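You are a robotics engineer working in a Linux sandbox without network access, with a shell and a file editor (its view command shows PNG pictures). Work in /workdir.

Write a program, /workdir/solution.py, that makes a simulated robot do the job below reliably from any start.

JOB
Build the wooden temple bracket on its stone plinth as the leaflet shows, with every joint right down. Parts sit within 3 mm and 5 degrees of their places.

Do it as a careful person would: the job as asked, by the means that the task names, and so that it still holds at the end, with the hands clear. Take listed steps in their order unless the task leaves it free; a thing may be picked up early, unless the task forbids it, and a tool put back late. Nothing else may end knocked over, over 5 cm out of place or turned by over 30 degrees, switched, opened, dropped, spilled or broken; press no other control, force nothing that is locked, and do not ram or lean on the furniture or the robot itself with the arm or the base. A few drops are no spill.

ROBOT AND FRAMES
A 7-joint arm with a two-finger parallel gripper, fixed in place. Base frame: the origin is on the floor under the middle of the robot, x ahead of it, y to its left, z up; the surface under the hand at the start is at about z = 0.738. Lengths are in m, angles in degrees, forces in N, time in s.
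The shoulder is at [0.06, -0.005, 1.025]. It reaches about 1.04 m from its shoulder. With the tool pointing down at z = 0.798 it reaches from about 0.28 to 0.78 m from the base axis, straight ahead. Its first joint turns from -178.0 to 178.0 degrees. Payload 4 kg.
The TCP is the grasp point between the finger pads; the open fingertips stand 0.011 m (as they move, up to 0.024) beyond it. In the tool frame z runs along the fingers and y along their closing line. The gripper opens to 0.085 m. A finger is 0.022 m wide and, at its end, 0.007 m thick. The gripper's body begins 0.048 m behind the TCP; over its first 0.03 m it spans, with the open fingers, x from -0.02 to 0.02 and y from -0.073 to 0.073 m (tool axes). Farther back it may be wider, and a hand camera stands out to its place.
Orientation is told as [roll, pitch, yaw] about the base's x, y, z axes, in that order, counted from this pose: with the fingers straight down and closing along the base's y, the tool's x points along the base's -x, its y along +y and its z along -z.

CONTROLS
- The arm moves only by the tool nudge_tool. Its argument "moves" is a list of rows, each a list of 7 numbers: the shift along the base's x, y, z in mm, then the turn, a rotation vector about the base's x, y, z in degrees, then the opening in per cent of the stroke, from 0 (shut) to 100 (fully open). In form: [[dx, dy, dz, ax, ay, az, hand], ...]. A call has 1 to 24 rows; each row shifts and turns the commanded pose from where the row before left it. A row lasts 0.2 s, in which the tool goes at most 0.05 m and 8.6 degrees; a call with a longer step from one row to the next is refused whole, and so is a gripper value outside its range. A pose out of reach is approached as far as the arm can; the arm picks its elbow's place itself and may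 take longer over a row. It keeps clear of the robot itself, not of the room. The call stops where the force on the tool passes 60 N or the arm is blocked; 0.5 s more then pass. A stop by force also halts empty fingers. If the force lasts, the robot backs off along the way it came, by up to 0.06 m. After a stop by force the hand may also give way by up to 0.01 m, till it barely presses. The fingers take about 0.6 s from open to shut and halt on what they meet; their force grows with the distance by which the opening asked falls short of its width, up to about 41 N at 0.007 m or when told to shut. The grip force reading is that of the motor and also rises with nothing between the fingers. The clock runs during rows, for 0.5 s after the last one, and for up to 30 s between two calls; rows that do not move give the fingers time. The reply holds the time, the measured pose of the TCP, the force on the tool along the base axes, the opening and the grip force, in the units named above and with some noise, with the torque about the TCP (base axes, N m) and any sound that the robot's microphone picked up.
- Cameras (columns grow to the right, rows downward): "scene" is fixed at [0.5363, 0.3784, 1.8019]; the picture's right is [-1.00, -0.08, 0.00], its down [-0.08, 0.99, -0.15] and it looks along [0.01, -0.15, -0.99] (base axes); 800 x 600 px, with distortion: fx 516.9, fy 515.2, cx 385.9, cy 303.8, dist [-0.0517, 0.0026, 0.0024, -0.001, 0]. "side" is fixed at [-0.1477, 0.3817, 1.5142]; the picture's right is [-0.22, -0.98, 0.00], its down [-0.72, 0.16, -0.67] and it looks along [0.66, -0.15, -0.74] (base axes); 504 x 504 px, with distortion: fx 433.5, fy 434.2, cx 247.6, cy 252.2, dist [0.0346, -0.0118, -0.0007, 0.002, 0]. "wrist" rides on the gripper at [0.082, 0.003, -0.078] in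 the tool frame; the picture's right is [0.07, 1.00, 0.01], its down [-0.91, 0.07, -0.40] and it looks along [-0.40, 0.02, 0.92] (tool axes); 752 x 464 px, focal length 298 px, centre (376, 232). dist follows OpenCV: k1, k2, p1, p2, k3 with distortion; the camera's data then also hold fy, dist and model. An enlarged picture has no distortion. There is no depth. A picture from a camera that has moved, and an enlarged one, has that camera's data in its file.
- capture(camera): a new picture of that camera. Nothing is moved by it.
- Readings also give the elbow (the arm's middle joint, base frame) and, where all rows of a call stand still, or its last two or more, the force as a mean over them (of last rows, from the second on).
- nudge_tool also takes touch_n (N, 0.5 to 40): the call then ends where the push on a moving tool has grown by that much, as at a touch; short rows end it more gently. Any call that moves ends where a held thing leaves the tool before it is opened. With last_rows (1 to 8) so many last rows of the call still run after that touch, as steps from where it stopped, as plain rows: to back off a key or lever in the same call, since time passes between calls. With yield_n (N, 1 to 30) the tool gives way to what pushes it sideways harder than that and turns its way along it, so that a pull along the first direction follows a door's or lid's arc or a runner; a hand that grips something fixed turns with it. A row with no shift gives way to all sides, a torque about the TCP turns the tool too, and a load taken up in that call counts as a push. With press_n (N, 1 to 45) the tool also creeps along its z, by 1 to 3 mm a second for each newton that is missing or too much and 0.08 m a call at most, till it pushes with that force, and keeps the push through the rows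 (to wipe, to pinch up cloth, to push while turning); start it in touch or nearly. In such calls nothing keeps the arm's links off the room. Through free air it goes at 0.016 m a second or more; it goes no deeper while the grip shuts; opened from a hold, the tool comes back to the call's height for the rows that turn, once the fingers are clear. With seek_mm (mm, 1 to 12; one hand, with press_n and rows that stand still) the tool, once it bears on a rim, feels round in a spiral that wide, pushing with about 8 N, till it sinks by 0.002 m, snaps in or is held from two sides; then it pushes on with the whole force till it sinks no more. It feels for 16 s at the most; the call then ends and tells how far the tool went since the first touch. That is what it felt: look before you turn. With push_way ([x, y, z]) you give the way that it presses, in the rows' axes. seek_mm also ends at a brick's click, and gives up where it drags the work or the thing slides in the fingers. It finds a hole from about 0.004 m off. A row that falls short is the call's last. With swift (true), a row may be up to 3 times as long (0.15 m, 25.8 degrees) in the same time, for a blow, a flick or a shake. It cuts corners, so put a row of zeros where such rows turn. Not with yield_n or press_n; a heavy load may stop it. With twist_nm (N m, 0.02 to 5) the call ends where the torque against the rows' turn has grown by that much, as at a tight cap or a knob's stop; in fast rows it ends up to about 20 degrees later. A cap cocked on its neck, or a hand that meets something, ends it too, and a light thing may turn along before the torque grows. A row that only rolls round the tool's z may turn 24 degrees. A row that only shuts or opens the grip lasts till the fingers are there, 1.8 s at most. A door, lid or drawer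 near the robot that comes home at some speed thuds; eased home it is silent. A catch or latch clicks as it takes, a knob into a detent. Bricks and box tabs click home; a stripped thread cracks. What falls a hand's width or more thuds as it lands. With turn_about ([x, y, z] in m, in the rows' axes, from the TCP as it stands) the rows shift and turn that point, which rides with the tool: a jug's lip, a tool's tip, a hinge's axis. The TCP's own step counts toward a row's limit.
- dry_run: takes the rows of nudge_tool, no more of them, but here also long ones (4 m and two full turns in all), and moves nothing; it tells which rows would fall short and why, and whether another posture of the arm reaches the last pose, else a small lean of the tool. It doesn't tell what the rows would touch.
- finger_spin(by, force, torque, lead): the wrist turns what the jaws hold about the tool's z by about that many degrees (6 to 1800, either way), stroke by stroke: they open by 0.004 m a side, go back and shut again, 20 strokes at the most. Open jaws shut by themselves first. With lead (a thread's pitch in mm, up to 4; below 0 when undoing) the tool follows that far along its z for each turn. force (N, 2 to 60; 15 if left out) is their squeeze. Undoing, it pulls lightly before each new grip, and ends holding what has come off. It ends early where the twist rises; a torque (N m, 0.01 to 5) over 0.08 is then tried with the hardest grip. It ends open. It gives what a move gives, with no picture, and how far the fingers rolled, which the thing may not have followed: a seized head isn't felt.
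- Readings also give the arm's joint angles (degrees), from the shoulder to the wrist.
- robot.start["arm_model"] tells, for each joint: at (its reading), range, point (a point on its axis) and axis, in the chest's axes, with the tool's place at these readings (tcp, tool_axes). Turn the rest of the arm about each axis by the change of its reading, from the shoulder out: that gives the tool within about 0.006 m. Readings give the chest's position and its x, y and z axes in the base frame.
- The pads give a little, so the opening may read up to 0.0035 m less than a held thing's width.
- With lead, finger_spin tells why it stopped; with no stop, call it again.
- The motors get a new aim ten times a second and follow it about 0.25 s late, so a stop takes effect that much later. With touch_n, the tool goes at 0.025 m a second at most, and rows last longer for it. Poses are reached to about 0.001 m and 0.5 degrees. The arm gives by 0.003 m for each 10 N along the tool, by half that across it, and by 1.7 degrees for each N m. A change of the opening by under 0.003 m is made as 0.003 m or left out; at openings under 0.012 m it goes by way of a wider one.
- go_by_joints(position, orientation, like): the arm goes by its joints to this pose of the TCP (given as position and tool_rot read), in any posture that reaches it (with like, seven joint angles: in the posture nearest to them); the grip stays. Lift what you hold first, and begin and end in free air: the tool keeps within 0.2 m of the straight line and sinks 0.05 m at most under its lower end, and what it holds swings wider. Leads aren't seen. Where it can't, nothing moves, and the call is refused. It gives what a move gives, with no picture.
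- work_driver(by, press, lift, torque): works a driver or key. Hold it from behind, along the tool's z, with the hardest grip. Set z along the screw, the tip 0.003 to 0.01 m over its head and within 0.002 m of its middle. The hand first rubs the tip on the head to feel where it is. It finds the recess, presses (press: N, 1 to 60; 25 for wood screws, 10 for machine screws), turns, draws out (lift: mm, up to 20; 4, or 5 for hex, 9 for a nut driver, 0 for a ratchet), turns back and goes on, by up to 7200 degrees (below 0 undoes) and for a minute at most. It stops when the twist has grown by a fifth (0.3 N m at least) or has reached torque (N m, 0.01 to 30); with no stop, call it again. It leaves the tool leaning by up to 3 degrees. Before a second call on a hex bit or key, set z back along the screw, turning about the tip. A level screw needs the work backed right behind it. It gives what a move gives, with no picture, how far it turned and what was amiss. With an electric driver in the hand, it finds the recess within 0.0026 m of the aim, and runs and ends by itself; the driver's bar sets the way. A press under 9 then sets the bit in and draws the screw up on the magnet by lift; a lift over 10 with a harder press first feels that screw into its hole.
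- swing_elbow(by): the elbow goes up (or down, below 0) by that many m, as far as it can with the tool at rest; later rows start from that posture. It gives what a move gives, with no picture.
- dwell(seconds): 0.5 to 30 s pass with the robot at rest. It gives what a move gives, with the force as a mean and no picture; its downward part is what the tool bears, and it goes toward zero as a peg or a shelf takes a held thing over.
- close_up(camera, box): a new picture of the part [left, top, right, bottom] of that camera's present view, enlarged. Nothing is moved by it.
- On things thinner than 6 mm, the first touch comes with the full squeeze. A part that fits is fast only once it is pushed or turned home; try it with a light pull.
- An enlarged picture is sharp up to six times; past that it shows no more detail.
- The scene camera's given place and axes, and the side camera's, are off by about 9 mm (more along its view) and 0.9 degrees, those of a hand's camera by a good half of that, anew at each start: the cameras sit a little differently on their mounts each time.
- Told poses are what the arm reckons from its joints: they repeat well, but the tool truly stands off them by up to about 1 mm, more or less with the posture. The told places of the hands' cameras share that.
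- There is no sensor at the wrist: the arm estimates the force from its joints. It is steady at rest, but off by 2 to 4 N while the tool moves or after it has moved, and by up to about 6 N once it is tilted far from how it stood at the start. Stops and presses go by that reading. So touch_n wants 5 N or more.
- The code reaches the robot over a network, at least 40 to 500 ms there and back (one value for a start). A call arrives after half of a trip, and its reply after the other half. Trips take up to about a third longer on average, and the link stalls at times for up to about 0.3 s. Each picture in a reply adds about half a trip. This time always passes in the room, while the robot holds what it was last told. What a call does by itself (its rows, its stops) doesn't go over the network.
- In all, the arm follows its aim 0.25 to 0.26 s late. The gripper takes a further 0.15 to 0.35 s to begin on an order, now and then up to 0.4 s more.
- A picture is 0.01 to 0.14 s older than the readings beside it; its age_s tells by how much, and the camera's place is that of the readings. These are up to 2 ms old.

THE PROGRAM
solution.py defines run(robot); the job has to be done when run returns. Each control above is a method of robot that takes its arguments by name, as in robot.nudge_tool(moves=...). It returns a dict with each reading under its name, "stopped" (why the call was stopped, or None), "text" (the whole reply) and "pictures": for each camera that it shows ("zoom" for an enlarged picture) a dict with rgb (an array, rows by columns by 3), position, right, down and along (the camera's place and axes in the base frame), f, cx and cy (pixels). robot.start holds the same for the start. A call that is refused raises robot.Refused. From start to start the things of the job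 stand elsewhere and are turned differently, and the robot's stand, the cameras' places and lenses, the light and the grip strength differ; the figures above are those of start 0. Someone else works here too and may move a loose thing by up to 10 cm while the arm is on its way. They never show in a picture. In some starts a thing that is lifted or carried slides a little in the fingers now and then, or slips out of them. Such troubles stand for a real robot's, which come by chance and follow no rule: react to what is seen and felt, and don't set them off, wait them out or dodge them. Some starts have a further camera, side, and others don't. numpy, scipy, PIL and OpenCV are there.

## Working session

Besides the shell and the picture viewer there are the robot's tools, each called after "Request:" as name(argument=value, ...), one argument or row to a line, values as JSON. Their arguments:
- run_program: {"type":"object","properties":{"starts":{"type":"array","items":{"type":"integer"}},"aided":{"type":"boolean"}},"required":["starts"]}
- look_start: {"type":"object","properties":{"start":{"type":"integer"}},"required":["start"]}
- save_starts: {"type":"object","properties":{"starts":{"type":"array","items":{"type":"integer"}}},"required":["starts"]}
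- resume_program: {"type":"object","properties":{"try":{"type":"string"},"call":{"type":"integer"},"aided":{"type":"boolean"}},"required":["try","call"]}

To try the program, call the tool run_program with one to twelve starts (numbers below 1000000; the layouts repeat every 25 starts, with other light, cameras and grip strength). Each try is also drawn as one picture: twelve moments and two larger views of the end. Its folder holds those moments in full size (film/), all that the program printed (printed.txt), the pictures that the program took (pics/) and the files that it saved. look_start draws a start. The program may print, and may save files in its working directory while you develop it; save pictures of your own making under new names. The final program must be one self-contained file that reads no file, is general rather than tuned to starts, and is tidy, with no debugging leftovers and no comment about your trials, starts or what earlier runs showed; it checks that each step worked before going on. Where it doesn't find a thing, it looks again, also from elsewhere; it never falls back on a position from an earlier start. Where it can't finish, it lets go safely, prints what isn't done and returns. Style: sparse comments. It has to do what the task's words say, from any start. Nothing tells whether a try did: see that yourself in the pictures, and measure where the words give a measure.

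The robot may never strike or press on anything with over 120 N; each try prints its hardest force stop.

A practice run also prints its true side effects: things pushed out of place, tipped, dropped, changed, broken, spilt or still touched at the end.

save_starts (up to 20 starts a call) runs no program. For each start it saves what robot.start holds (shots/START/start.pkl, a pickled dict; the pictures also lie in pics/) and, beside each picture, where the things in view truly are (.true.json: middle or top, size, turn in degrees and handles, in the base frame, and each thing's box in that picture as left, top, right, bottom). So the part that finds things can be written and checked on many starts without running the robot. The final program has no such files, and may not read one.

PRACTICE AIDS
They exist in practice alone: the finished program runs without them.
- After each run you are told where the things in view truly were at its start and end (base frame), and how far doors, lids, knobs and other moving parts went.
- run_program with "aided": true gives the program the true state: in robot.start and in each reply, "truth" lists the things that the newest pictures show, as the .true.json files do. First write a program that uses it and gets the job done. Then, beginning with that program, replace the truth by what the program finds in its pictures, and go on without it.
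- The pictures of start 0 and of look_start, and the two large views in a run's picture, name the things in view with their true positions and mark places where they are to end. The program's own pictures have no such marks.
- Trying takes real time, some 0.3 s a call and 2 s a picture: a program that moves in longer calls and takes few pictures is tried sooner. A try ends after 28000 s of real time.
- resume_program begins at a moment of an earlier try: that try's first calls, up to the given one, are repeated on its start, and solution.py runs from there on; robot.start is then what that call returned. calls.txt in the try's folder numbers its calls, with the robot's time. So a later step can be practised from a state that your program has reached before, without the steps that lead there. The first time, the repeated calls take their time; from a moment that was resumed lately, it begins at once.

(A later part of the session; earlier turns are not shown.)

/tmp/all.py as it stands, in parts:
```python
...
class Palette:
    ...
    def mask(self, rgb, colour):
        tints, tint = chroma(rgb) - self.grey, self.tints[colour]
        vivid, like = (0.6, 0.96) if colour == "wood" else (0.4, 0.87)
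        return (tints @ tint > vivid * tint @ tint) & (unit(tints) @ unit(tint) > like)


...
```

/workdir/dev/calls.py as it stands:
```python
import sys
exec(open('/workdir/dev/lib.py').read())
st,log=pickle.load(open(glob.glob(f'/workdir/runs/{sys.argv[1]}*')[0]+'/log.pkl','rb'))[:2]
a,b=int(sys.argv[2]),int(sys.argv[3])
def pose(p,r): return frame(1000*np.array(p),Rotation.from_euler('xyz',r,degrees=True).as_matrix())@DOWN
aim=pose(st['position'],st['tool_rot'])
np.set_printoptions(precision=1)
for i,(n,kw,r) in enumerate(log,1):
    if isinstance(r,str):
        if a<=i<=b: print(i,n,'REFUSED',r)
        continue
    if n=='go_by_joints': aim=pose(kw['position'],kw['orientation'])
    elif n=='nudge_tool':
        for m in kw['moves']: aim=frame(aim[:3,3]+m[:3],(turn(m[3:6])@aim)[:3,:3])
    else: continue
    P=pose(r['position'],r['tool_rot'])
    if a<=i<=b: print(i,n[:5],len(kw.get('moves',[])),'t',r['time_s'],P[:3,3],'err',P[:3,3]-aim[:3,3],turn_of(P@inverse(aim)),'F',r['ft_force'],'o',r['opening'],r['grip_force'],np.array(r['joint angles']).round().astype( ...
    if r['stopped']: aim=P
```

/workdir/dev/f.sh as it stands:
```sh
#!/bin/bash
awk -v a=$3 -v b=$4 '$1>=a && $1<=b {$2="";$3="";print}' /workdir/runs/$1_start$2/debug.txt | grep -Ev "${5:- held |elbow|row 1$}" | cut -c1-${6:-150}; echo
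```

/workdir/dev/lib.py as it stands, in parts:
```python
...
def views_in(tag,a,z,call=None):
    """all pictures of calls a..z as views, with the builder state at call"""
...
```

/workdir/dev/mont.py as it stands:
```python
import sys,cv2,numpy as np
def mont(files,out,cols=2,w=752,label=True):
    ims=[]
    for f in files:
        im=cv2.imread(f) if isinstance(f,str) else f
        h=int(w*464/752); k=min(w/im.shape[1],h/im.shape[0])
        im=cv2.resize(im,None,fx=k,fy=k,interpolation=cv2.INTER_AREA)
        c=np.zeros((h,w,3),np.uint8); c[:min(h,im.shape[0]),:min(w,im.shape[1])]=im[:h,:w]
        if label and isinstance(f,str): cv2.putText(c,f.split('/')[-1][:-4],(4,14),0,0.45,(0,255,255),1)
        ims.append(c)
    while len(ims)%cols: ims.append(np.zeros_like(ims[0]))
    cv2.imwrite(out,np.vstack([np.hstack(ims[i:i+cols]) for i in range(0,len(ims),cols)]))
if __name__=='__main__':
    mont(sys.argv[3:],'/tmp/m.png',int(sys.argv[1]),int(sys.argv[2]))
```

View /workdir/runs/038_start61/film.png

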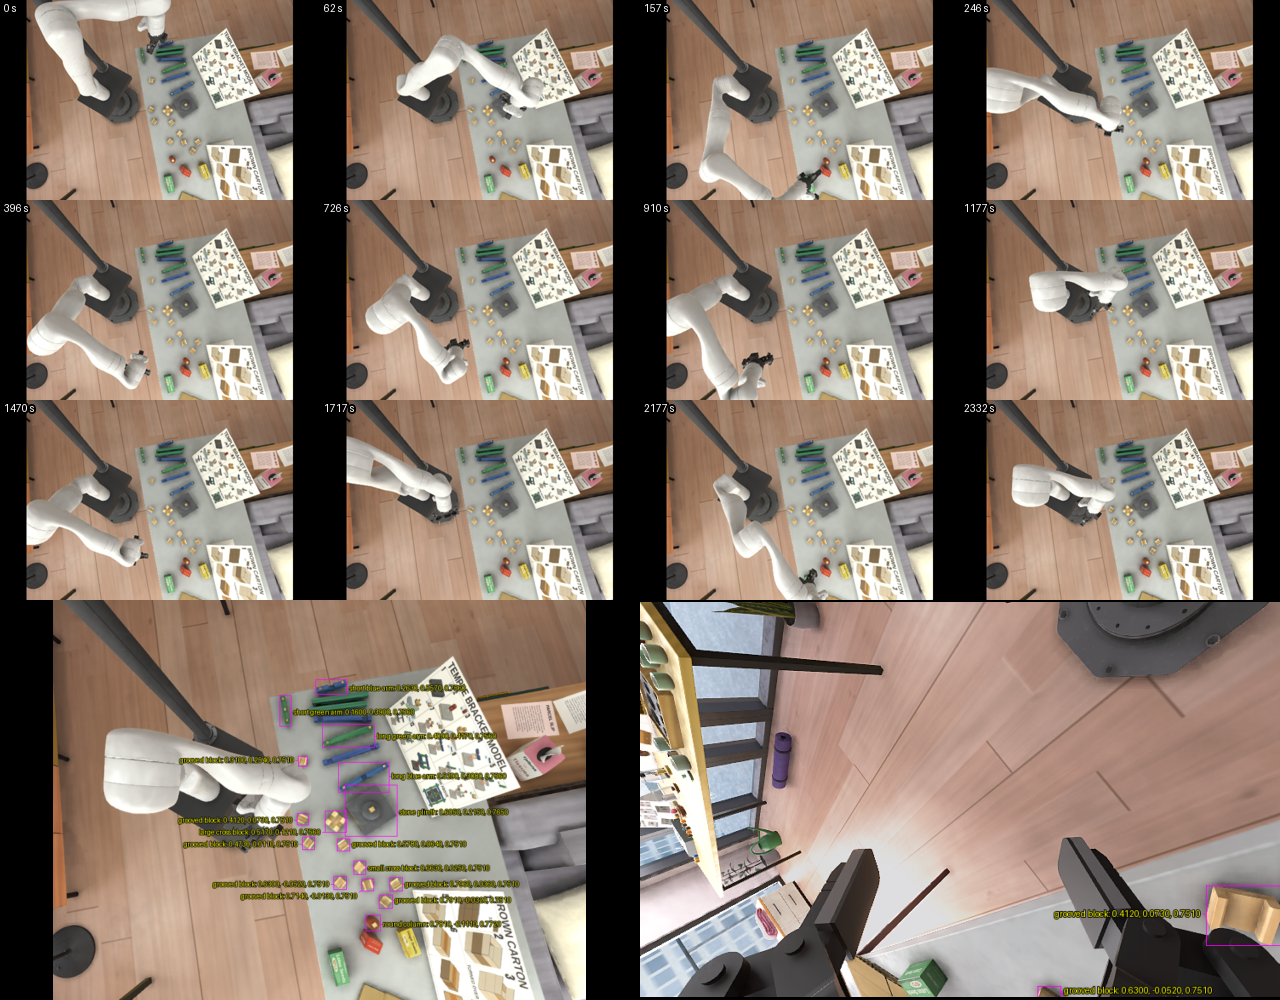

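```bash
cd /workdir; cat src/b_fit.py; cat dev/lib.py
```

```text
class Mount:
    """The correction from a camera's told place to its true one."""

    def __init__(self):
        self.error = np.eye(4)


def told_pose(picture):
    u, _, vt = np.linalg.svd(np.array([picture["right"], picture["down"], picture["along"]]).T)
    return frame(1000 * np.array(picture["position"]), u @ vt)


class View:
    """A picture with its camera; the screen is the part of the robot that may stand in the way."""

    def __init__(self, picture, mount, screen=None):
        self.f, self.centre = picture["f"], np.array([picture["cx"], picture["cy"]], float)
        self.matrix = np.array([[self.f, 0, self.centre[0]], [0, self.f, self.centre[1]], [0, 0, 1]])
        self.rgb = np.ascontiguousarray(picture["rgb"], np.uint8)
        self.size = np.array(self.rgb.shape[1::-1])
        if picture.get("dist") is not None:
            lens = self.matrix.copy()
            lens[1, 1] = picture.get("fy", self.f)
            self.rgb = cv2.undistort(self.rgb, lens, np.array(picture["dist"], float), None, self.matrix)
        self.told = told_pose(picture)
        self.mount, self.screen = mount, screen
        self.drift = np.zeros(3)

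    @property
    def pose(self):
        pose = self.told @ self.mount.error
        pose[:3, 3] += self.drift
        return pose

    @property
    def eye(self):
        return self.pose[:3, 3]

    def project(self, points):
        q = apply(inverse(self.pose), points)
        return self.centre + self.f * q[..., :2] / np.maximum(q[..., 2:], 1.0)

    def rays(self, pixels):
        q = (np.asarray(pixels, float) - self.centre) / self.f
        return unit(np.concatenate([q, np.ones_like(q[..., :1])], axis=-1) @ self.pose[:3, :3].T)

    def ground(self, pixels, height):
        rays = self.rays(pixels)
        return self.eye + rays * ((height - self.eye[2]) / rays[..., 2])[..., None]

    def pixel_size(self, point):
        return max(apply(inverse(self.pose), point)[2], 30.0) / self.f

    def frames(self, part):
        pixels = self.project(part.bounds)
        return (pixels.max(0) > 0).all() and (pixels.min(0) < self.size).all()

    def near(self, part, scenery):
        """Those of the scenery that could hide some of the part."""
        sights = np.array([p.centre for p in [part, *scenery]]) - self.eye
        sizes = np.arcsin(np.minimum([p.radius for p in [part, *scenery]] / np.linalg.norm(sights, axis=1), 1))
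        apart = np.arccos(np.clip(unit(sights[1:]) @ unit(sights[0]), -1, 1))
        return list(itertools.compress(scenery, apart < sizes[1:] + sizes[0]))

    def silhouette(self, parts):
        mask = np.zeros(self.rgb.shape[:2], np.uint8)
        for part in filter(self.frames, parts):
            for solid in part.shape.solids:
                outline = cv2.convexHull((8 * self.project(part.world(solid))).astype(np.int32))
                cv2.fillConvexPoly(mask, outline, 1, shift=3)
        return mask

    def shows(self, points, parts=()):
        pixels = self.project(points)
        eye = self.eye
        seen = ((pixels > 3) & (pixels < self.size - 4)).all(1) & ((points - eye) @ self.pose[:3, 2] > 20)
        if self.screen is not None and seen.any():
            seen[seen] = ~self.screen.hides(points[seen], eye, -0.7)
        for part in parts:
            if seen.any():
                seen[seen] = ~part.hides(points[seen], eye)
        return seen

    def sample(self, pixels):
        maps = pixels.reshape(len(pixels), -1, 2).astype(np.float32)
        colours = cv2.remap(self.rgb, maps, None, cv2.INTER_LINEAR, borderMode=cv2.BORDER_REPLICATE)
        return colours.reshape(pixels.shape[:-1] + (3,)).astype(np.float32)


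class Trace:
    """A part's visible edge points in one view, with the picture's contrast across each."""

    def __init__(self, view, part, scenery, reach, stride):
        self.view, self.part = view, part
        shape = part.shape
        sight = part.local(view.eye) - shape.points
        left, right = (sight * shape.left).sum(1) > 0, (sight * shape.right).sum(1) > 0
        outline = (left != right) & shape.convex
        end_on = np.abs((unit(sight) * shape.ways).sum(1)) > 0.96
        index = np.flatnonzero((outline | (shape.sharp & (left | right))) & ~end_on)[::stride]
        index = index[view.shows(part.world(shape.points[index]), scenery)]
        self.count = len(index)
        if not self.count:
            return
        self.index, self.outline = index, outline[index]
        # A bevelled edge shows its farther lip as the outline where the bevel itself is in sight.
        on_left = ((sight * (shape.left + shape.right)).sum(1) > 0) != left
        share = np.where(outline, on_left, 0.5)[:, None]
        self.points = (shape.points + share * shape.left_lip + (1 - share) * shape.right_lip)[index]
        self.weight = np.where(self.outline, 1.0, 0.5)
        world = part.world(self.points)
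        self.origin = view.project(world)
        along = unit(view.project(part.world(self.points + 0.1 * shape.ways[index])) - self.origin)
        self.normal = along[:, ::-1] * (1, -1)
        self.mm = apply(inverse(view.pose), world)[:, 2] / view.f
        self.pixel = float(np.median(self.mm))
        self.half = int(reach / self.pixel) + 4
        steps = np.arange(-self.half - 1, self.half + 2)
        line = self.origin[:, None] + steps[:, None] * self.normal[:, None]
        colours = np.mean([view.sample(line + k * along[:, None]) for k in (-2, -1, 0, 1, 2)], axis=0)
        change = ndimage.gaussian_filter1d(colours, 0.9, axis=1, order=1, mode="nearest")[:, 1:-1]
        grey = change.mean(2)
        level = ndimage.uniform_filter1d(colours.mean(2), 15, axis=1, mode="nearest")[:, 1:-1]
        self.contrast = np.sqrt(grey ** 2 + 2 * ((change - grey[..., None]) ** 2).sum(2)) / (level + 30)
        usual = 0.012 if shape.colour == "stone" else 0.025
        excess = np.maximum(self.contrast - max(2.5 * np.percentile(self.contrast, 35), usual / 4), 0)
        self.strength = excess / (excess + usual)
        before, here, after = self.contrast[:, :-2], self.contrast[:, 1:-1], self.contrast[:, 2:]
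        self.peaks = self.strength[:, 1:-1] * ((here > before) & (here >= after))
        self.places = steps[2:-2] + np.clip(0.5 * (after - before) / np.maximum(2 * here - before - after, 1e-9), -1, 1)

    def offsets(self, world):
        return ((self.view.project(world) - self.origin) * self.normal).sum(-1)

    def slopes(self, world):
        """Pixels across the edge for each mm that a point moves in the base frame."""
        pose = self.view.pose
        q = apply(inverse(pose), world)
        slope = np.c_[self.normal, -(self.normal * q[:, :2]).sum(1) / q[:, 2]]
        return (slope * self.view.f / q[:, 2:]) @ pose[:3, :3].T

    def match(self, world, tolerance):
        """Gives the way to the likeliest picture edge, in mm, and how far to trust it."""
        gaps = (self.places - self.offsets(world)[:, None]) * self.mm[:, None]
        trust = self.peaks * np.exp(-0.5 * (gaps / max(tolerance, 0.8 * self.pixel)) ** 2)
        best = np.arange(self.count), trust.argmax(1)
        return gaps[best], trust[best]

    def agreement(self):
        """Sums of matched and of all edge weight, apart for edges along and across the part."""
        trust = self.match(self.part.world(self.points), 0.3)[1]
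        weight = np.where(self.outline, 1.0, 0.25)
        lengthwise = (np.abs(self.part.shape.ways[self.index, 0]) > 0.7).astype(int)
        return np.array([np.bincount(lengthwise, w, 2) for w in (weight * np.minimum(trust / 0.4, 1), weight)])


def trace_all(views, parts, others, reach, stride=1):
    scenery = list(parts) + [p for p in others if p not in parts]
    traces = [Trace(view, part, view.near(part, scenery), reach, stride)
              for view in views for part in parts if view.frames(part)]
    return [t for t in traces if t.count >= 6]


class Freedom:
    """A small rigid motion that a fit may give some parts, in the axes of a frame, with its likely size."""

    def __init__(self, parts, axes, spread):
        self.parts, self.axes, self.spread = list(parts), axes, np.array(spread, float) + 1e-5
        self.total = np.zeros(len(self.spread))

    def affects(self, trace):
        return trace.part in self.parts

    def columns(self, trace, world, slopes):
        return self.twist_columns(self.axes, world, slopes)

    @staticmethod
    def twist_columns(axes, world, slopes):
        return np.c_[slopes @ axes[:3, :3], np.radians(np.cross(world - axes[:3, 3], slopes) @ axes[:3, :3])]

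    def motion(self, step):
        shift, spin = step.reshape(2, 3) @ self.axes[:3, :3].T
        return frame(shift) @ about(self.axes[:3, 3], turn(spin))

    def advance(self, step):
        motion = self.motion(step)
        for part in self.parts:
            part.pose = motion @ part.pose
        self.axes = self.axes @ frame(step[:3])


class MountFreedom(Freedom):
    def __init__(self, mount, spread):
        super().__init__([], None, spread)
        self.mount = mount

    def affects(self, trace):
        return trace.view.mount is self.mount

    def columns(self, trace, world, slopes):
        return -self.twist_columns(trace.view.pose, world, slopes)

    def advance(self, step):
        self.mount.error = self.mount.error @ frame(step[:3]) @ turn(step[3:])


class DriftFreedom(Freedom):
    """The arm's own error of place in the posture where some views were taken."""

    def __init__(self, views, spread):
        super().__init__([], None, [spread] * 3)
        self.views, self.total = views, views[0].drift.copy()

    def affects(self, trace):
        return trace.view in self.views

    def columns(self, trace, world, slopes):
        return -slopes

    def advance(self, step):
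        for view in self.views:
            view.drift = view.drift + step


class ScaleFreedom(Freedom):
    def __init__(self, parts, spread):
        super().__init__(parts, None, [spread])

    def columns(self, trace, world, slopes):
        return ((world - trace.part.pose[:3, 3]) * slopes).sum(1, keepdims=True)

    def advance(self, step):
        for part in self.parts:
            part.scale *= 1 + step[0]


def loose(part, shift, yaw, height=0.0, tilt=0.0):
    axes = frame(part.centre) @ turn(heading(part.pose[:, 0]) * Z)
    return Freedom([part], axes, [shift, shift, height, tilt, tilt, yaw])


class Tie:
    """A joint that keeps two parts together within its play; a bar may slide along a block's groove."""

    def __init__(self, upper, lower, on_upper, on_lower):
        ways = [Y] if upper.shape.is_bar and not lower.shape.is_bar else [X, Y]
        self.upper, self.lower, self.ways = upper, lower, np.repeat(ways, len(on_upper), axis=0) @ upper.pose[:3, :3].T
        self.on_upper, self.on_lower = np.tile([on_upper, on_lower], (len(ways), 1))
        self.slack = np.clip(self.gaps(), -0.6, 0.6)

    def gaps(self):
        return ((self.lower.world(self.on_lower) - self.upper.world(self.on_upper)) * self.ways).sum(1)

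    def columns(self, freedom):
        sign = (self.upper in freedom.parts) - (self.lower in freedom.parts)
        if not sign:
            return np.zeros((len(self.ways), len(freedom.spread)))
        return sign * freedom.columns(None, self.upper.world(self.on_upper), self.ways)


def fit(views, parts, freedoms, others=(), rounds=(1.0, 0.4), ties=()):
    """Moves the freedoms till the parts' edges lie on the pictures' edges, and rates each part."""
    bounds = np.cumsum([0] + [len(f.spread) for f in freedoms])
    slots = [np.arange(a, b) for a, b in zip(bounds, bounds[1:])]
    stiffness = np.concatenate([f.spread for f in freedoms]) ** -2
    for start in rounds:
        traces = trace_all(views, parts, others, 3 * start + 1)
        for tolerance in start * np.array([1, 1, 0.8, 0.65, 0.5, 0.5]):
            lhs, rhs = np.diag(stiffness), -stiffness * np.concatenate([f.total for f in freedoms])
            for trace in traces:
                active = [i for i, f in enumerate(freedoms) if f.affects(trace)]
                if active:
                    world = trace.part.world(trace.points)
                    gaps, trust = trace.match(world, tolerance)
                    slopes = trace.slopes(world) * trace.mm[:, None]
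                    J = np.hstack([freedoms[i].columns(trace, world, slopes) for i in active])
                    weighted = J.T * (trust * trace.weight / (0.3 ** 2 + (0.7 * trace.pixel) ** 2))
                    index = np.concatenate([slots[i] for i in active])
                    lhs[np.ix_(index, index)] += weighted @ J
                    rhs[index] += weighted @ gaps
            for tie in ties:
                J = np.hstack([tie.columns(freedom) for freedom in freedoms])
                lhs += J.T @ J / 0.4 ** 2
                rhs += J.T @ (tie.gaps() - tie.slack) / 0.4 ** 2
            step = np.linalg.solve(lhs, rhs)
            for freedom, slot in zip(freedoms, slots):
                freedom.advance(step[slot])
                freedom.total += step[slot]
    for part in parts:
        matched, total = sum((t.agreement() for t in traces if t.part is part), np.zeros((2, 2)))
        share = np.sqrt(total)
        part.evidence = total.sum()
        part.quality = float((matched / (total + 1e-9)) @ share / (share.sum() + 1e-9))


def search(views, freedom, reach, step, others=()):
    """Tries a grid of motions within reach and makes the one that meets most edges; gives its score."""
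    reach = np.array(reach, float)
    corners = apply(inverse(freedom.axes), np.vstack([p.corners for p in freedom.parts]))
    levers = [np.radians(np.linalg.norm(np.delete(corners, k, axis=1), axis=1).max()) for k in range(3)]
    steps = step / np.array([1, 1, 1] + levers)
    travel = np.linalg.norm(reach[:3]) + reach[3:] @ levers
    stride = 1 + sum(len(p.shape.points) for p in freedom.parts) // 500
    traces = trace_all(views, freedom.parts, others, 1.2 * travel + step, stride)
    grid = np.stack(np.meshgrid(*map(span, reach, steps), indexing="ij"), -1).reshape(-1, 6).astype(np.float32)
    scores, total = np.zeros(len(grid)), 5.0
    for trace in traces:
        world = trace.part.world(trace.points)
        J = freedom.columns(trace, world, trace.slopes(world)).astype(np.float32)
        width = max(0.7 * step / trace.pixel, 0.8)
        bell = np.exp(-0.5 * (span(2 * width, 1) / width) ** 2)
        peaks = np.pad(trace.peaks, ((0, 0), (1, 1)))
        table = np.exp(ndimage.grey_dilation(np.log(peaks + 1e-4), structure=np.log(bell)[None])).astype(np.float32)
        rows = np.arange(trace.count) * table.shape[1]
        for k in range(0, len(grid), 4000):
            cells = np.clip(grid[k:k + 4000] @ J.T + (trace.half + 0.5), 0, 2 * trace.half).astype(np.int32)
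            scores[k:k + 4000] += table.ravel()[cells + rows] @ trace.weight.astype(np.float32)
        total += trace.weight.sum()
    scores = scores / total - 0.01 * ((grid / (reach + 1e-9)) ** 2).sum(1)
    freedom.advance(grid[scores.argmax()].astype(float))
    return scores.max()
import glob,json,sys,os,pickle,time
sys.path.insert(0,'/workdir/dev')
from mont import mont
exec(compile(''.join(open(f).read() for f in sorted(glob.glob('/workdir/src/[a-y]_*.py'))),'/tmp/all.py','exec'))
open('/tmp/all.py','w').write(''.join(open(f).read() for f in sorted(glob.glob('/workdir/src/[a-y]_*.py'))))
np.set_printoptions(precision=2,suppress=True,linewidth=200)
def load(path):
    p=json.load(open(path[:-4]+'.json')); p['rgb']=cv2.imread(path)[...,::-1].copy(); return p
def draw(view,parts,k=1,others=()):
    im=cv2.resize(view.rgb[...,::-1],None,fx=k,fy=k,interpolation=cv2.INTER_CUBIC)
    for t in trace_all([view],parts,others,2):
        g,tr=t.match(t.part.world(t.points),0.3)
        for p,q in zip(t.origin,tr):
            cv2.circle(im,tuple(int(x) for x in ((p+0.5)*k-0.5)*16),12,(255,255,0) if q>0.25 else (255,0,255),-1,cv2.LINE_AA,4)
    return im
NAMES={'stone plinth':'plinth','round column':'column'}
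def truth(i):
    th={}
    for f in glob.glob(f'/workdir/shots/{i}/pics/*.true.json'):
        for t in json.load(open(f))['things']: th[(t['name'],tuple(t['centre']))]=t
    th=list(th.values()); s=[t for t in th if t['name']=='long green arm'][0]['size'][0]/.194
    return [Part(NAMES.get(t['name'],t['name']),frame([1000*t['centre'][0],1000*t['centre'][1],1000*t['foot_top_z'][0]])@turn(t['yaw']*Z),s) for t in th]
class FakeRobot:
    def __init__(s,start): s.start=start
def survey_data(i):
    d=sorted(glob.glob(f'/workdir/runs/00[78]_start{i}'))[-1]
    st,log=pickle.load(open(d+'/log.pkl','rb'))
    arm=Arm(FakeRobot(st)); files=[f for f in sorted(glob.glob(d+'/pics/*.png')) if '/000_' not in f]
    assert len(files)==len(log)
    V={}
    for f,l in zip(files,log):
        arm.pose,arm.opening,arm.elbow=l['pose'],l['opening'],l['elbow']
        v=arm.view('scene' if l['tag'] in('scene','tile') else 'wrist',load(f)); v.name=f.split('/')[-1][:3]
        V.setdefault(l['tag'],[]).append(v)
    return arm,V
SETS=[0,1,4,6,7,9,12,13,16,22]
class End(Exception): pass
class Replay:
    class Refused(Exception): pass
    def __init__(s,d,last=None):
        s.d=d if d.startswith('/') else '/workdir/runs/'+d
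        s.start,s.log=pickle.load(open(s.d+'/log.pkl','rb'))[:2]; s.n=0; s.last=last or len(s.log)
        s.files=iter([f for f in sorted(glob.glob(s.d+'/pics/*.png'),key=lambda f:int(f.split('/')[-1].split('_')[0])) if '/000_' not in f])
    def __getattr__(s,name):
        def call(**kw):
            if s.n>=s.last: raise End()
            nm,k,r=s.log[s.n]; s.n+=1
            if nm!=name: raise End(f'diverged at {s.n}: {nm} vs {name}')
            if isinstance(r,str): raise s.Refused(r)
            r=dict(r); r['pictures']={c:dict(p,rgb=cv2.imread(next(s.files))[...,::-1].copy()) for c,p in r.get('pictures',{}).items()}
            return r
        return call
exec(open('/workdir/dev/x_state.py').read())
def folder(tag):
    r,_,s=str(tag).partition(':'); return sorted(glob.glob(f'/workdir/runs/{int(r):03d}_start{s or "*"}'))[0]
def state(tag,call):
    d=folder(tag); R=Replay(d); b=load_state(d,call,R); R.n=b.call
    files=list(R.files); later=sum(len(r.get('pictures',{})) for _,_,r in R.log[b.call:] if not isinstance(r,str))
    R.files=iter(files[len(files)-later:]); return b
def views_in(tag,a,z,call=None):
    """all pictures of calls a..z as views, with the builder state at call"""
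    d=folder(tag); R=Replay(d); b=load_state(d,call or a,R); arm=b.arm
    files=list(R.files); V={}
    total=sum(len(r.get('pictures',{})) for _,_,r in R.log if not isinstance(r,str)); k=len(files)-total
    for n,(nm,kw,r) in enumerate(R.log,1):
        if isinstance(r,str): continue
        if 'position' in r and 'tool_rot' in r and 'elbow' in r and n<=z: arm.read(r)
        for c,p in r.get('pictures',{}).items():
            if a<=n<=z: V[n]=arm.view(kw['camera'],dict(p,rgb=cv2.imread(files[k])[...,::-1].copy())); V[n].cam=kw['camera']
            k+=1
    return b,V
```

```bash
cd /workdir; dev/f.sh 038 56 360 500 "elbow|row 1$|  fitted|sits" 170
```

```text
363   gripped 17.60 17.81 [ 1.7 2.2 -1. ]
366   held [-0.36 0.23 -0.47] [-0.02 -0.5 0.16] (0.96)
370   === plan blue beam [425.52 197.76 751.08] (7 9.89 45.00 [-44.88 0. 4.48])
375   locate blue beam [-0.29 0.08 -0.29] 1.00
378   gripped 17.60 17.81 [0.2 0.8 1.2]
381   held [-0.13 0.37 1.09] [0. 0.76 0.05] (0.98)
381   sight ([-0.27 0.27 22.98] [-8.59 1.45 -0.03]) F [0.2 2.8 1. ]
381   tower [-0.52 0.09 0. ] 0.96 (0.00)
381   TROUBLE the blue beam can't be seated as it is held
382   opening 17.60 17.60 [722.3 346.4 973.9]
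384   held [ 0.18 -0. -0.2 ] [ 0.01 -0.45 -0. ] (0.99)
388   === plan blue beam [625.52 77.76 751.08] (7 9.89 45.00 [-44.88 0. 4.48])
393   locate blue beam [ 1.05 0.55 -0.03] 0.92
396   gripped 17.60 17.81 [-2.4 3. 0. ]
400   held [-0.1 0.28 0.61] [-0.01 0.39 0.1 ] (0.99)
400   sight ([ 0.69 1.23 23.49] [ 8.36 -1.19 -0.34]) F [ 0.7 -0.5 0.4]
400   tower [-0.01 0.04 0. ] 0.96 (0.00)
400   TROUBLE the blue beam can't be seated as it is held
401   opening 17.60 17.60 [723.3 346.9 974.3]
404   held [-0.05 0.01 0.11] [ 0.02 -0.13 -0.04] (0.99)
408   === plan blue beam [625.52 77.76 751.08] (7 9.89 45.00 [-44.88 0. 4.48])
411   locate blue beam [ 0.12 -0.45 -0.15] 1.00
414   gripped 17.60 17.81 [2.2 0.3 2. ]
417   held [-0.3 0.35 0.17] [-0.04 0.35 0.14] (0.98)
417   sight ([-0.33 -0.67 23.07] [ 8.43 -1.05 -0.08]) F [ 0.3 -0.4 0.8]
417   tower [-0.02 -0.16 -0. ] 0.95 (0.00)
417   TROUBLE the blue beam can't be seated as it is held
418   opening 17.60 17.60 [721.6 346.6 973.8]
420   held [-0.06 -0.11 0.09] [-0.01 -0.1 0.03] (0.98)
424   === plan blue beam [625.52 77.76 751.08] (7 9.89 45.00 [-44.88 0. 4.48])
427   locate blue beam [ 0.51 0.56 -0.16] 0.99
430   gripped 17.60 17.81 [1. 0. 1.2]
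433   held [-0.2 0.32 0.53] [0. 0.33 0.06] (0.99)
433   sight ([ 0.86 -0.32 23.73] [ 8.74 -0.6 -0.21]) F [2.2 0.3 1.3]
433   tower [-0.03 -0.06 0. ] 0.96 (0.00)
433   TROUBLE the blue beam can't be seated as it is held
434   opening 17.60 17.60 [722.2 345.7 974.2]
436   held [ 0.01 -0.01 0.02] [ 0.01 -0.17 -0. ] (0.99)
440   === plan blue beam [625.52 77.76 751.08] (7 9.89 45.00 [-44.88 0. 4.48])
445   locate blue beam [ 0.21 0.22 -0.13] 0.92
448   gripped 17.60 17.81 [-1.9 1.1 0.5]
452   held [-0.31 0.32 0.44] [ 0.05 0.46 -0.11] (0.98)
452   sight ([-0.33 -0.72 23.75] [-8.47 1.31 -0.09]) F [ 0.7 -0.1 1.4]
452   tower [-0.06 0.17 0. ] 0.96 (0.00)
452   TROUBLE the blue beam can't be seated as it is held
453   opening 17.60 17.60 [722.7 346.8 974.6]
456   held [ 0.13 0.07 -0.35] [ 0.01 -0.47 -0.02] (0.99)
460   === plan blue beam [625.52 77.76 751.08] (7 9.89 45.00 [-44.88 -0. 4.48])
465   locate blue beam [ 0.48 0.7 -0.07] 0.92
468   gripped 17.60 17.81 [-1.5 2.1 -0.6]
472   held [ 1.55 0.11 -0.79] [-0.05 -0.72 0.14] (1.00)
472   sight ([ 1.35 -0.83 25.09] [ 8.25 0.29 -0.22]) F [1.1 0.5 0.8]
472   tower [-0.02 -0.21 -0. ] 0.96 (0.00)
475   held [-0.22 -0.01 0.49] [0.01 0.22 0.01] (1.00)
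475   sight ([ 0.36 1.24 10.5 ] [ 8.12 -0.43 -0.19]) F [ 1. -0.6 0.8]
477   held [-0.26 0.05 0.49] [ 0.02 0.22 -0.01] (0.99)
477   sight ([-0.16 0.04 -0.42] [ 7.24 -0.18 0.27]) F [1.1 0.3 2.9]
477   tower [0.43 0.59 0. ] 0.93 (0.00)
480   tower [-1.4 -0.95 -0. ] 0.64 (0.95 0.95)
480   SEATED blue beam [0.4 1.23 0. ] -0.85
480   === plan blue beam [370.07 501.27 751.08] (7 9.89 15.00 [-33.47 -0. 28.59])
484   locate blue beam [ 0. 0.14 -0.19] 0.96
487   gripped 17.60 17.81 [-0.2 2. 1.1]
491   held [-0.43 0.2 0.22] [ 0. -0.62 0.03] (0.98)
491   sight ([ 0.34 0.49 22.92] [-0.14 -0.57 0.36]) F [0.6 2.3 0.2]
491   tower [-0.55 -0.16 -0. ] 0.92 (0.00)
497   held [-0.04 0.03 0.57] [ 0.01 0.41 -0.03] (0.99)
497   sight ([-0.32 0.69 10.46] [ 0.04 0.31 -0.1 ]) F [ 0.3 0.6 -1.4]
499   held [-0.04 0.05 0.21] [ 0.01 0.17 -0.02] (0.98)
499   sight ([ 0.06 -0.12 0.33] [-0.08 0.06 -0.08]) F [-1. 1.1 -0.8]
499   tower [-0.06 -0.03 -0. ] 0.96 (1.00)
```

```bash
cd /workdir; python dev/calls.py 038_start61 62 80 | cut -c1-100; cat > dev/t1.py <<'E'
import lib; from lib import *; lib.DEBUG=None
b,V=views_in('38:61',62,78)
print(list(V))
ims=[]
for n,v in V.items():
    m=b.palette.mask(cv2.GaussianBlur(v.rgb,(0,0),1.2),'red').astype(np.uint8)
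    im=v.rgb[...,::-1].copy(); im[cv2.morphologyEx(m,cv2.MORPH_GRADIENT,np.ones((3,3)))>0]=(255,255,0)
    ims.append(cv2.resize(im,(560,346)))
cv2.imwrite('/tmp/m.png',np.vstack([np.hstack(ims[:3]),np.hstack(ims[3:6])]))
E
python dev/t1.py
```

```text
62 nudge 1 t 116.9 [ 694.7 -143.7  841.7] err [-1.9 -1.5 -0.3] [ 0.1 -0.  -0. ] F [-1.1, 1.0, -0.6] 
63 nudge 1 t 118.1 [ 694.6 -143.8  841.9] err [-2.  -1.6 -0.1] [ 0.1 -0.  -0. ] F [-1.1, 0.9, -0.9] 
64 nudge 15 t 121.9 [749.6 -77.  959.9] err [-2.  -1.1  0.5] [ 0.   0.1 -0. ] F [-0.9, 0.8, -0.9] o 
66 nudge 21 t 127.5 [ 621.4 -148.4  979. ] err [-1.5 -1.2  1.3] [ 0. -0. -0.] F [-0.6, 0.1, -1.3] o 
68 nudge 24 t 133.7 [ 696.7 -222.4  960.1] err [-2.2 -1.3  0. ] [ 0.2  0.1 -0.2] F [0.0, 1.5, -1.6] 
69 nudge 7 t 135.9 [ 710.  -234.8  956.6] err [-2.1 -0.8 -0.4] [0.3 0.2 0. ] F [-0.9, 0.8, -1.2] o 0
71 nudge 20 t 141.7 [ 778.8 -122.6  895.3] err [-2.  -1.1  1. ] [-0.2  0.1 -0.1] F [-1.3, 0.4, -0.4]
73 nudge 24 t 148.0 [ 771.3 -148.6  894.2] err [-3.4 -2.8 -0.5] [ 0.1 -0.  -0.2] F [-1.0, -0.3, -0.8
74 nudge 10 t 150.8 [ 769.2 -156.1  895.1] err [-3.6 -2.9  0.2] [-0.  -0.2 -0.2] F [-1.1, 0.3, -0.7]
76 nudge 24 t 157.1 [ 732.1 -204.3  867.1] err [-2.4 -3.6 -0.4] [ 0.1 -0.1 -0.4] F [-0.8, 1.0, -1.4]
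77 nudge 1 t 158.1 [ 732.2 -204.3  867.4] err [-2.3 -3.6 -0.1] [ 0.1 -0.2 -0.4] F [-0.8, 1.1, -1.5] 
79 nudge 11 t 166.7 [ 608.1 -304.3  899.4] err [-2.5 -3.2 -0.5] [ 0.1  0.1 -0.3] F [-0.6, 0.8, -0.6]
[65, 67, 70, 72, 75, 78]
```

View /tmp/m.png

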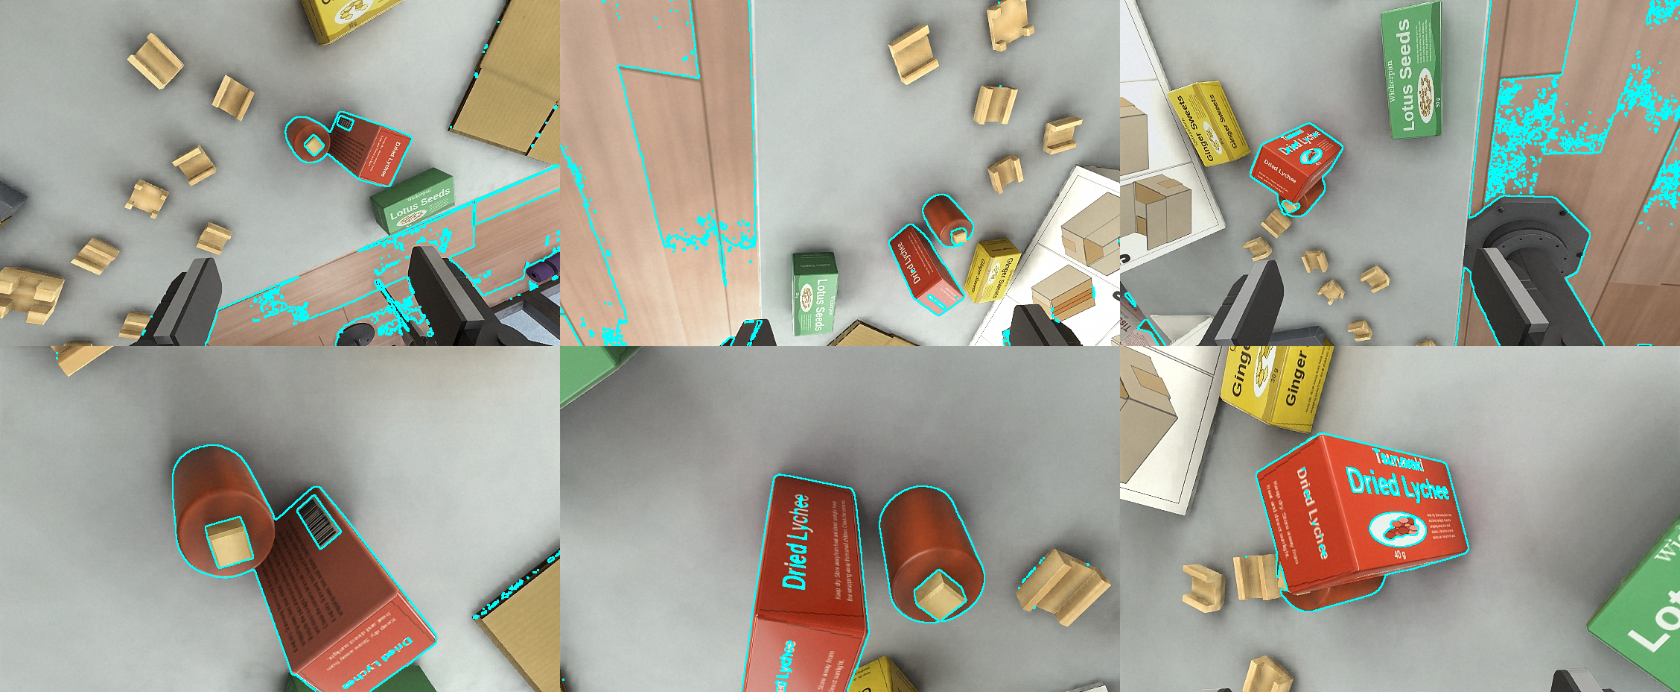

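```bash
cd /workdir; cp -r src /tmp/src_038; cat src/a_geom.py | sed -n 1,150p; grep -n "area" src/*.py
```

```text
"""Builds the temple bracket on its plinth. Lengths are in mm, angles in degrees."""
import collections
import contextlib
import copy
import functools
import itertools

import cv2
import numpy as np
from scipy import ndimage
from scipy.optimize import least_squares
from scipy.spatial import ConvexHull, Delaunay, cKDTree
from scipy.spatial.transform import Rotation

X, Y, Z = np.eye(3)
DEBUG = None


class Trouble(Exception):
    """A step that did not work."""


def unit(v):
    return v / (np.linalg.norm(v, axis=-1, keepdims=True) + 1e-12)


def wrap(angle, period=360.0):
    return (angle + period / 2) % period - period / 2


def heading(v):
    return np.degrees(np.arctan2(v[1], v[0]))


def frame(origin=(0, 0, 0), axes=np.eye(3)):
    T = np.eye(4)
    T[:3, :3], T[:3, 3] = axes, origin
    return T


def turn(vector):
    return frame(axes=cv2.Rodrigues(np.radians(np.asarray(vector, float)))[0])


def turn_of(T):
    return Rotation.from_matrix(T[:3, :3]).as_rotvec(degrees=True)


def turn_between(a, b):
    axis = np.cross(a, b)
    return turn(unit(axis) * heading([a @ b, np.linalg.norm(axis)]))


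def nearest(poses, other):
    return max(poses, key=lambda pose: (pose * other)[:3, :3].sum())


def inverse(T):
    return frame(-T[:3, :3].T @ T[:3, 3], T[:3, :3].T)


def apply(T, points):
    return np.asarray(points, float) @ T[:3, :3].T + T[:3, 3]


def about(point, T):
    return frame(point) @ T @ frame(-np.asarray(point))


def toward(a, b, shift_share, turn_share):
    return frame(shift_share * (b - a)[:3, 3]) @ a @ turn(turn_share * turn_of(inverse(a) @ b))


def raised(T, height):
    return frame(height * Z) @ T


def tilt_of(T):
    return np.degrees(np.arccos(np.clip(T[2, 2], -1, 1)))


def levelled(T):
    return frame(T[:3, 3]) @ turn(heading(T[:, 0]) * Z)


def span(reach, step):
    n = int(round(reach / step))
    return np.arange(-n, n + 1) * step


def box(xs, ys, zs):
    return np.array(list(itertools.product(xs, ys, zs)), float)


class Solids:
    """A union of convex solids."""

    def __init__(self, solids):
        self.solids = [np.asarray(s, float) for s in solids]
        self.hulls = [ConvexHull(s) for s in self.solids]
        planes = [np.unique(h.equations.round(6), axis=0) for h in self.hulls]
        self.first = np.cumsum([0] + [len(p) for p in planes[:-1]])
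        self.planes = np.vstack(planes)
        self.corners = np.vstack(self.solids)
        self.low, self.high = self.corners.min(0), self.corners.max(0)
        self.middle, self.bounds = (self.low + self.high) / 2, box(*zip(self.low, self.high))
        self.radius = np.linalg.norm(self.high - self.middle)

    def depths(self, points):
        return points @ self.planes[:, :3].T + self.planes[:, 3]

    def distance(self, points):
        return np.maximum.reduceat(self.depths(points), self.first, axis=1).min(1)

    def crossings(self, points, rays, grow):
        """How far along each ray, as a share of it, the last solid ends; 0 where the ray meets none."""
        slope = rays @ self.planes[:, :3].T + 1e-12
        cut = (grow - self.depths(points)) / slope
        enter = np.maximum.reduceat(np.where(slope < 0, cut, 0), self.first, axis=1)
        leave = np.minimum.reduceat(np.where(slope > 0, cut, 1), self.first, axis=1)
        return (leave * (enter < leave)).max(1)

    def hides(self, points, eye, shrink):
        """Tells for each point whether the line from it to the eye passes through a solid."""
        rays = eye - points + 1e-9
        ends = (self.low + shrink - points) / rays, (self.high - shrink - points) / rays
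        near = np.maximum(np.minimum(*ends).max(1), 0) < np.maximum(*ends).min(1)
        if near.any():
            near[near] = self.crossings(points[near], rays[near], -shrink) > 0
        return near


BEVELS = {"stone": 1.2, "red": 0.8, "wood": 0.2, "blue": 0.42, "green": 0.42}


class Shape(Solids):
    """A part's form at nominal size, with points along its edges for matching pictures."""

    def __init__(self, colour, symmetry, body, pegs=()):
        super().__init__(list(body) + list(pegs))
        self.colour, self.symmetry = colour, symmetry
        self.body = Solids(body)
        self.spots = [(colour, self.face_points(self.body, 5.0))]
        self.spots += [("wood", self.face_points(Solids([one]), 2.0)) for one in pegs]
        self.is_bar = self.high[0] > 2 * self.high[1]
        self.fair_match = 0.38 if colour == "stone" else 0.6 if self.is_bar else 0.52
        point, way, left, right = np.concatenate([e for h in self.hulls for e in self.edges(h)], axis=1)
        ring = np.radians(np.arange(2.6, 360, 5))
        across = np.cross(way, left)
        filled = np.mean([self.distance(point + 0.05 * (np.cos(a) * left + np.sin(a) * across)) < 0
src/d_find.py:148:        areas = np.bincount(labels.ravel()) * self.CELL ** 2
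src/d_find.py:149:        return [np.argwhere(labels == k)[:, ::-1] for k in range(1, len(areas)) if 250 < areas[k] < most]
src/f_site.py:9:        self.table, self.scale, self.area = 738.0, 1.0, None
src/f_site.py:161:        area = Delaunay([part.centre[:2] for part in self.parts])
src/f_site.py:165:        self.area = area
src/f_site.py:458:        if self.area is None:
src/g_build.py:85:        good = (self.area.find_simplex(spots[:, :2]) >= 0) & (away > 170) & (out < 740) & (room > 24)
src/g_build.py:386:            if abs(way) > 45 and self.area.find_simplex(there.centre[:2]) < 0:
src/g_build.py:479:                if self.area is None:
```

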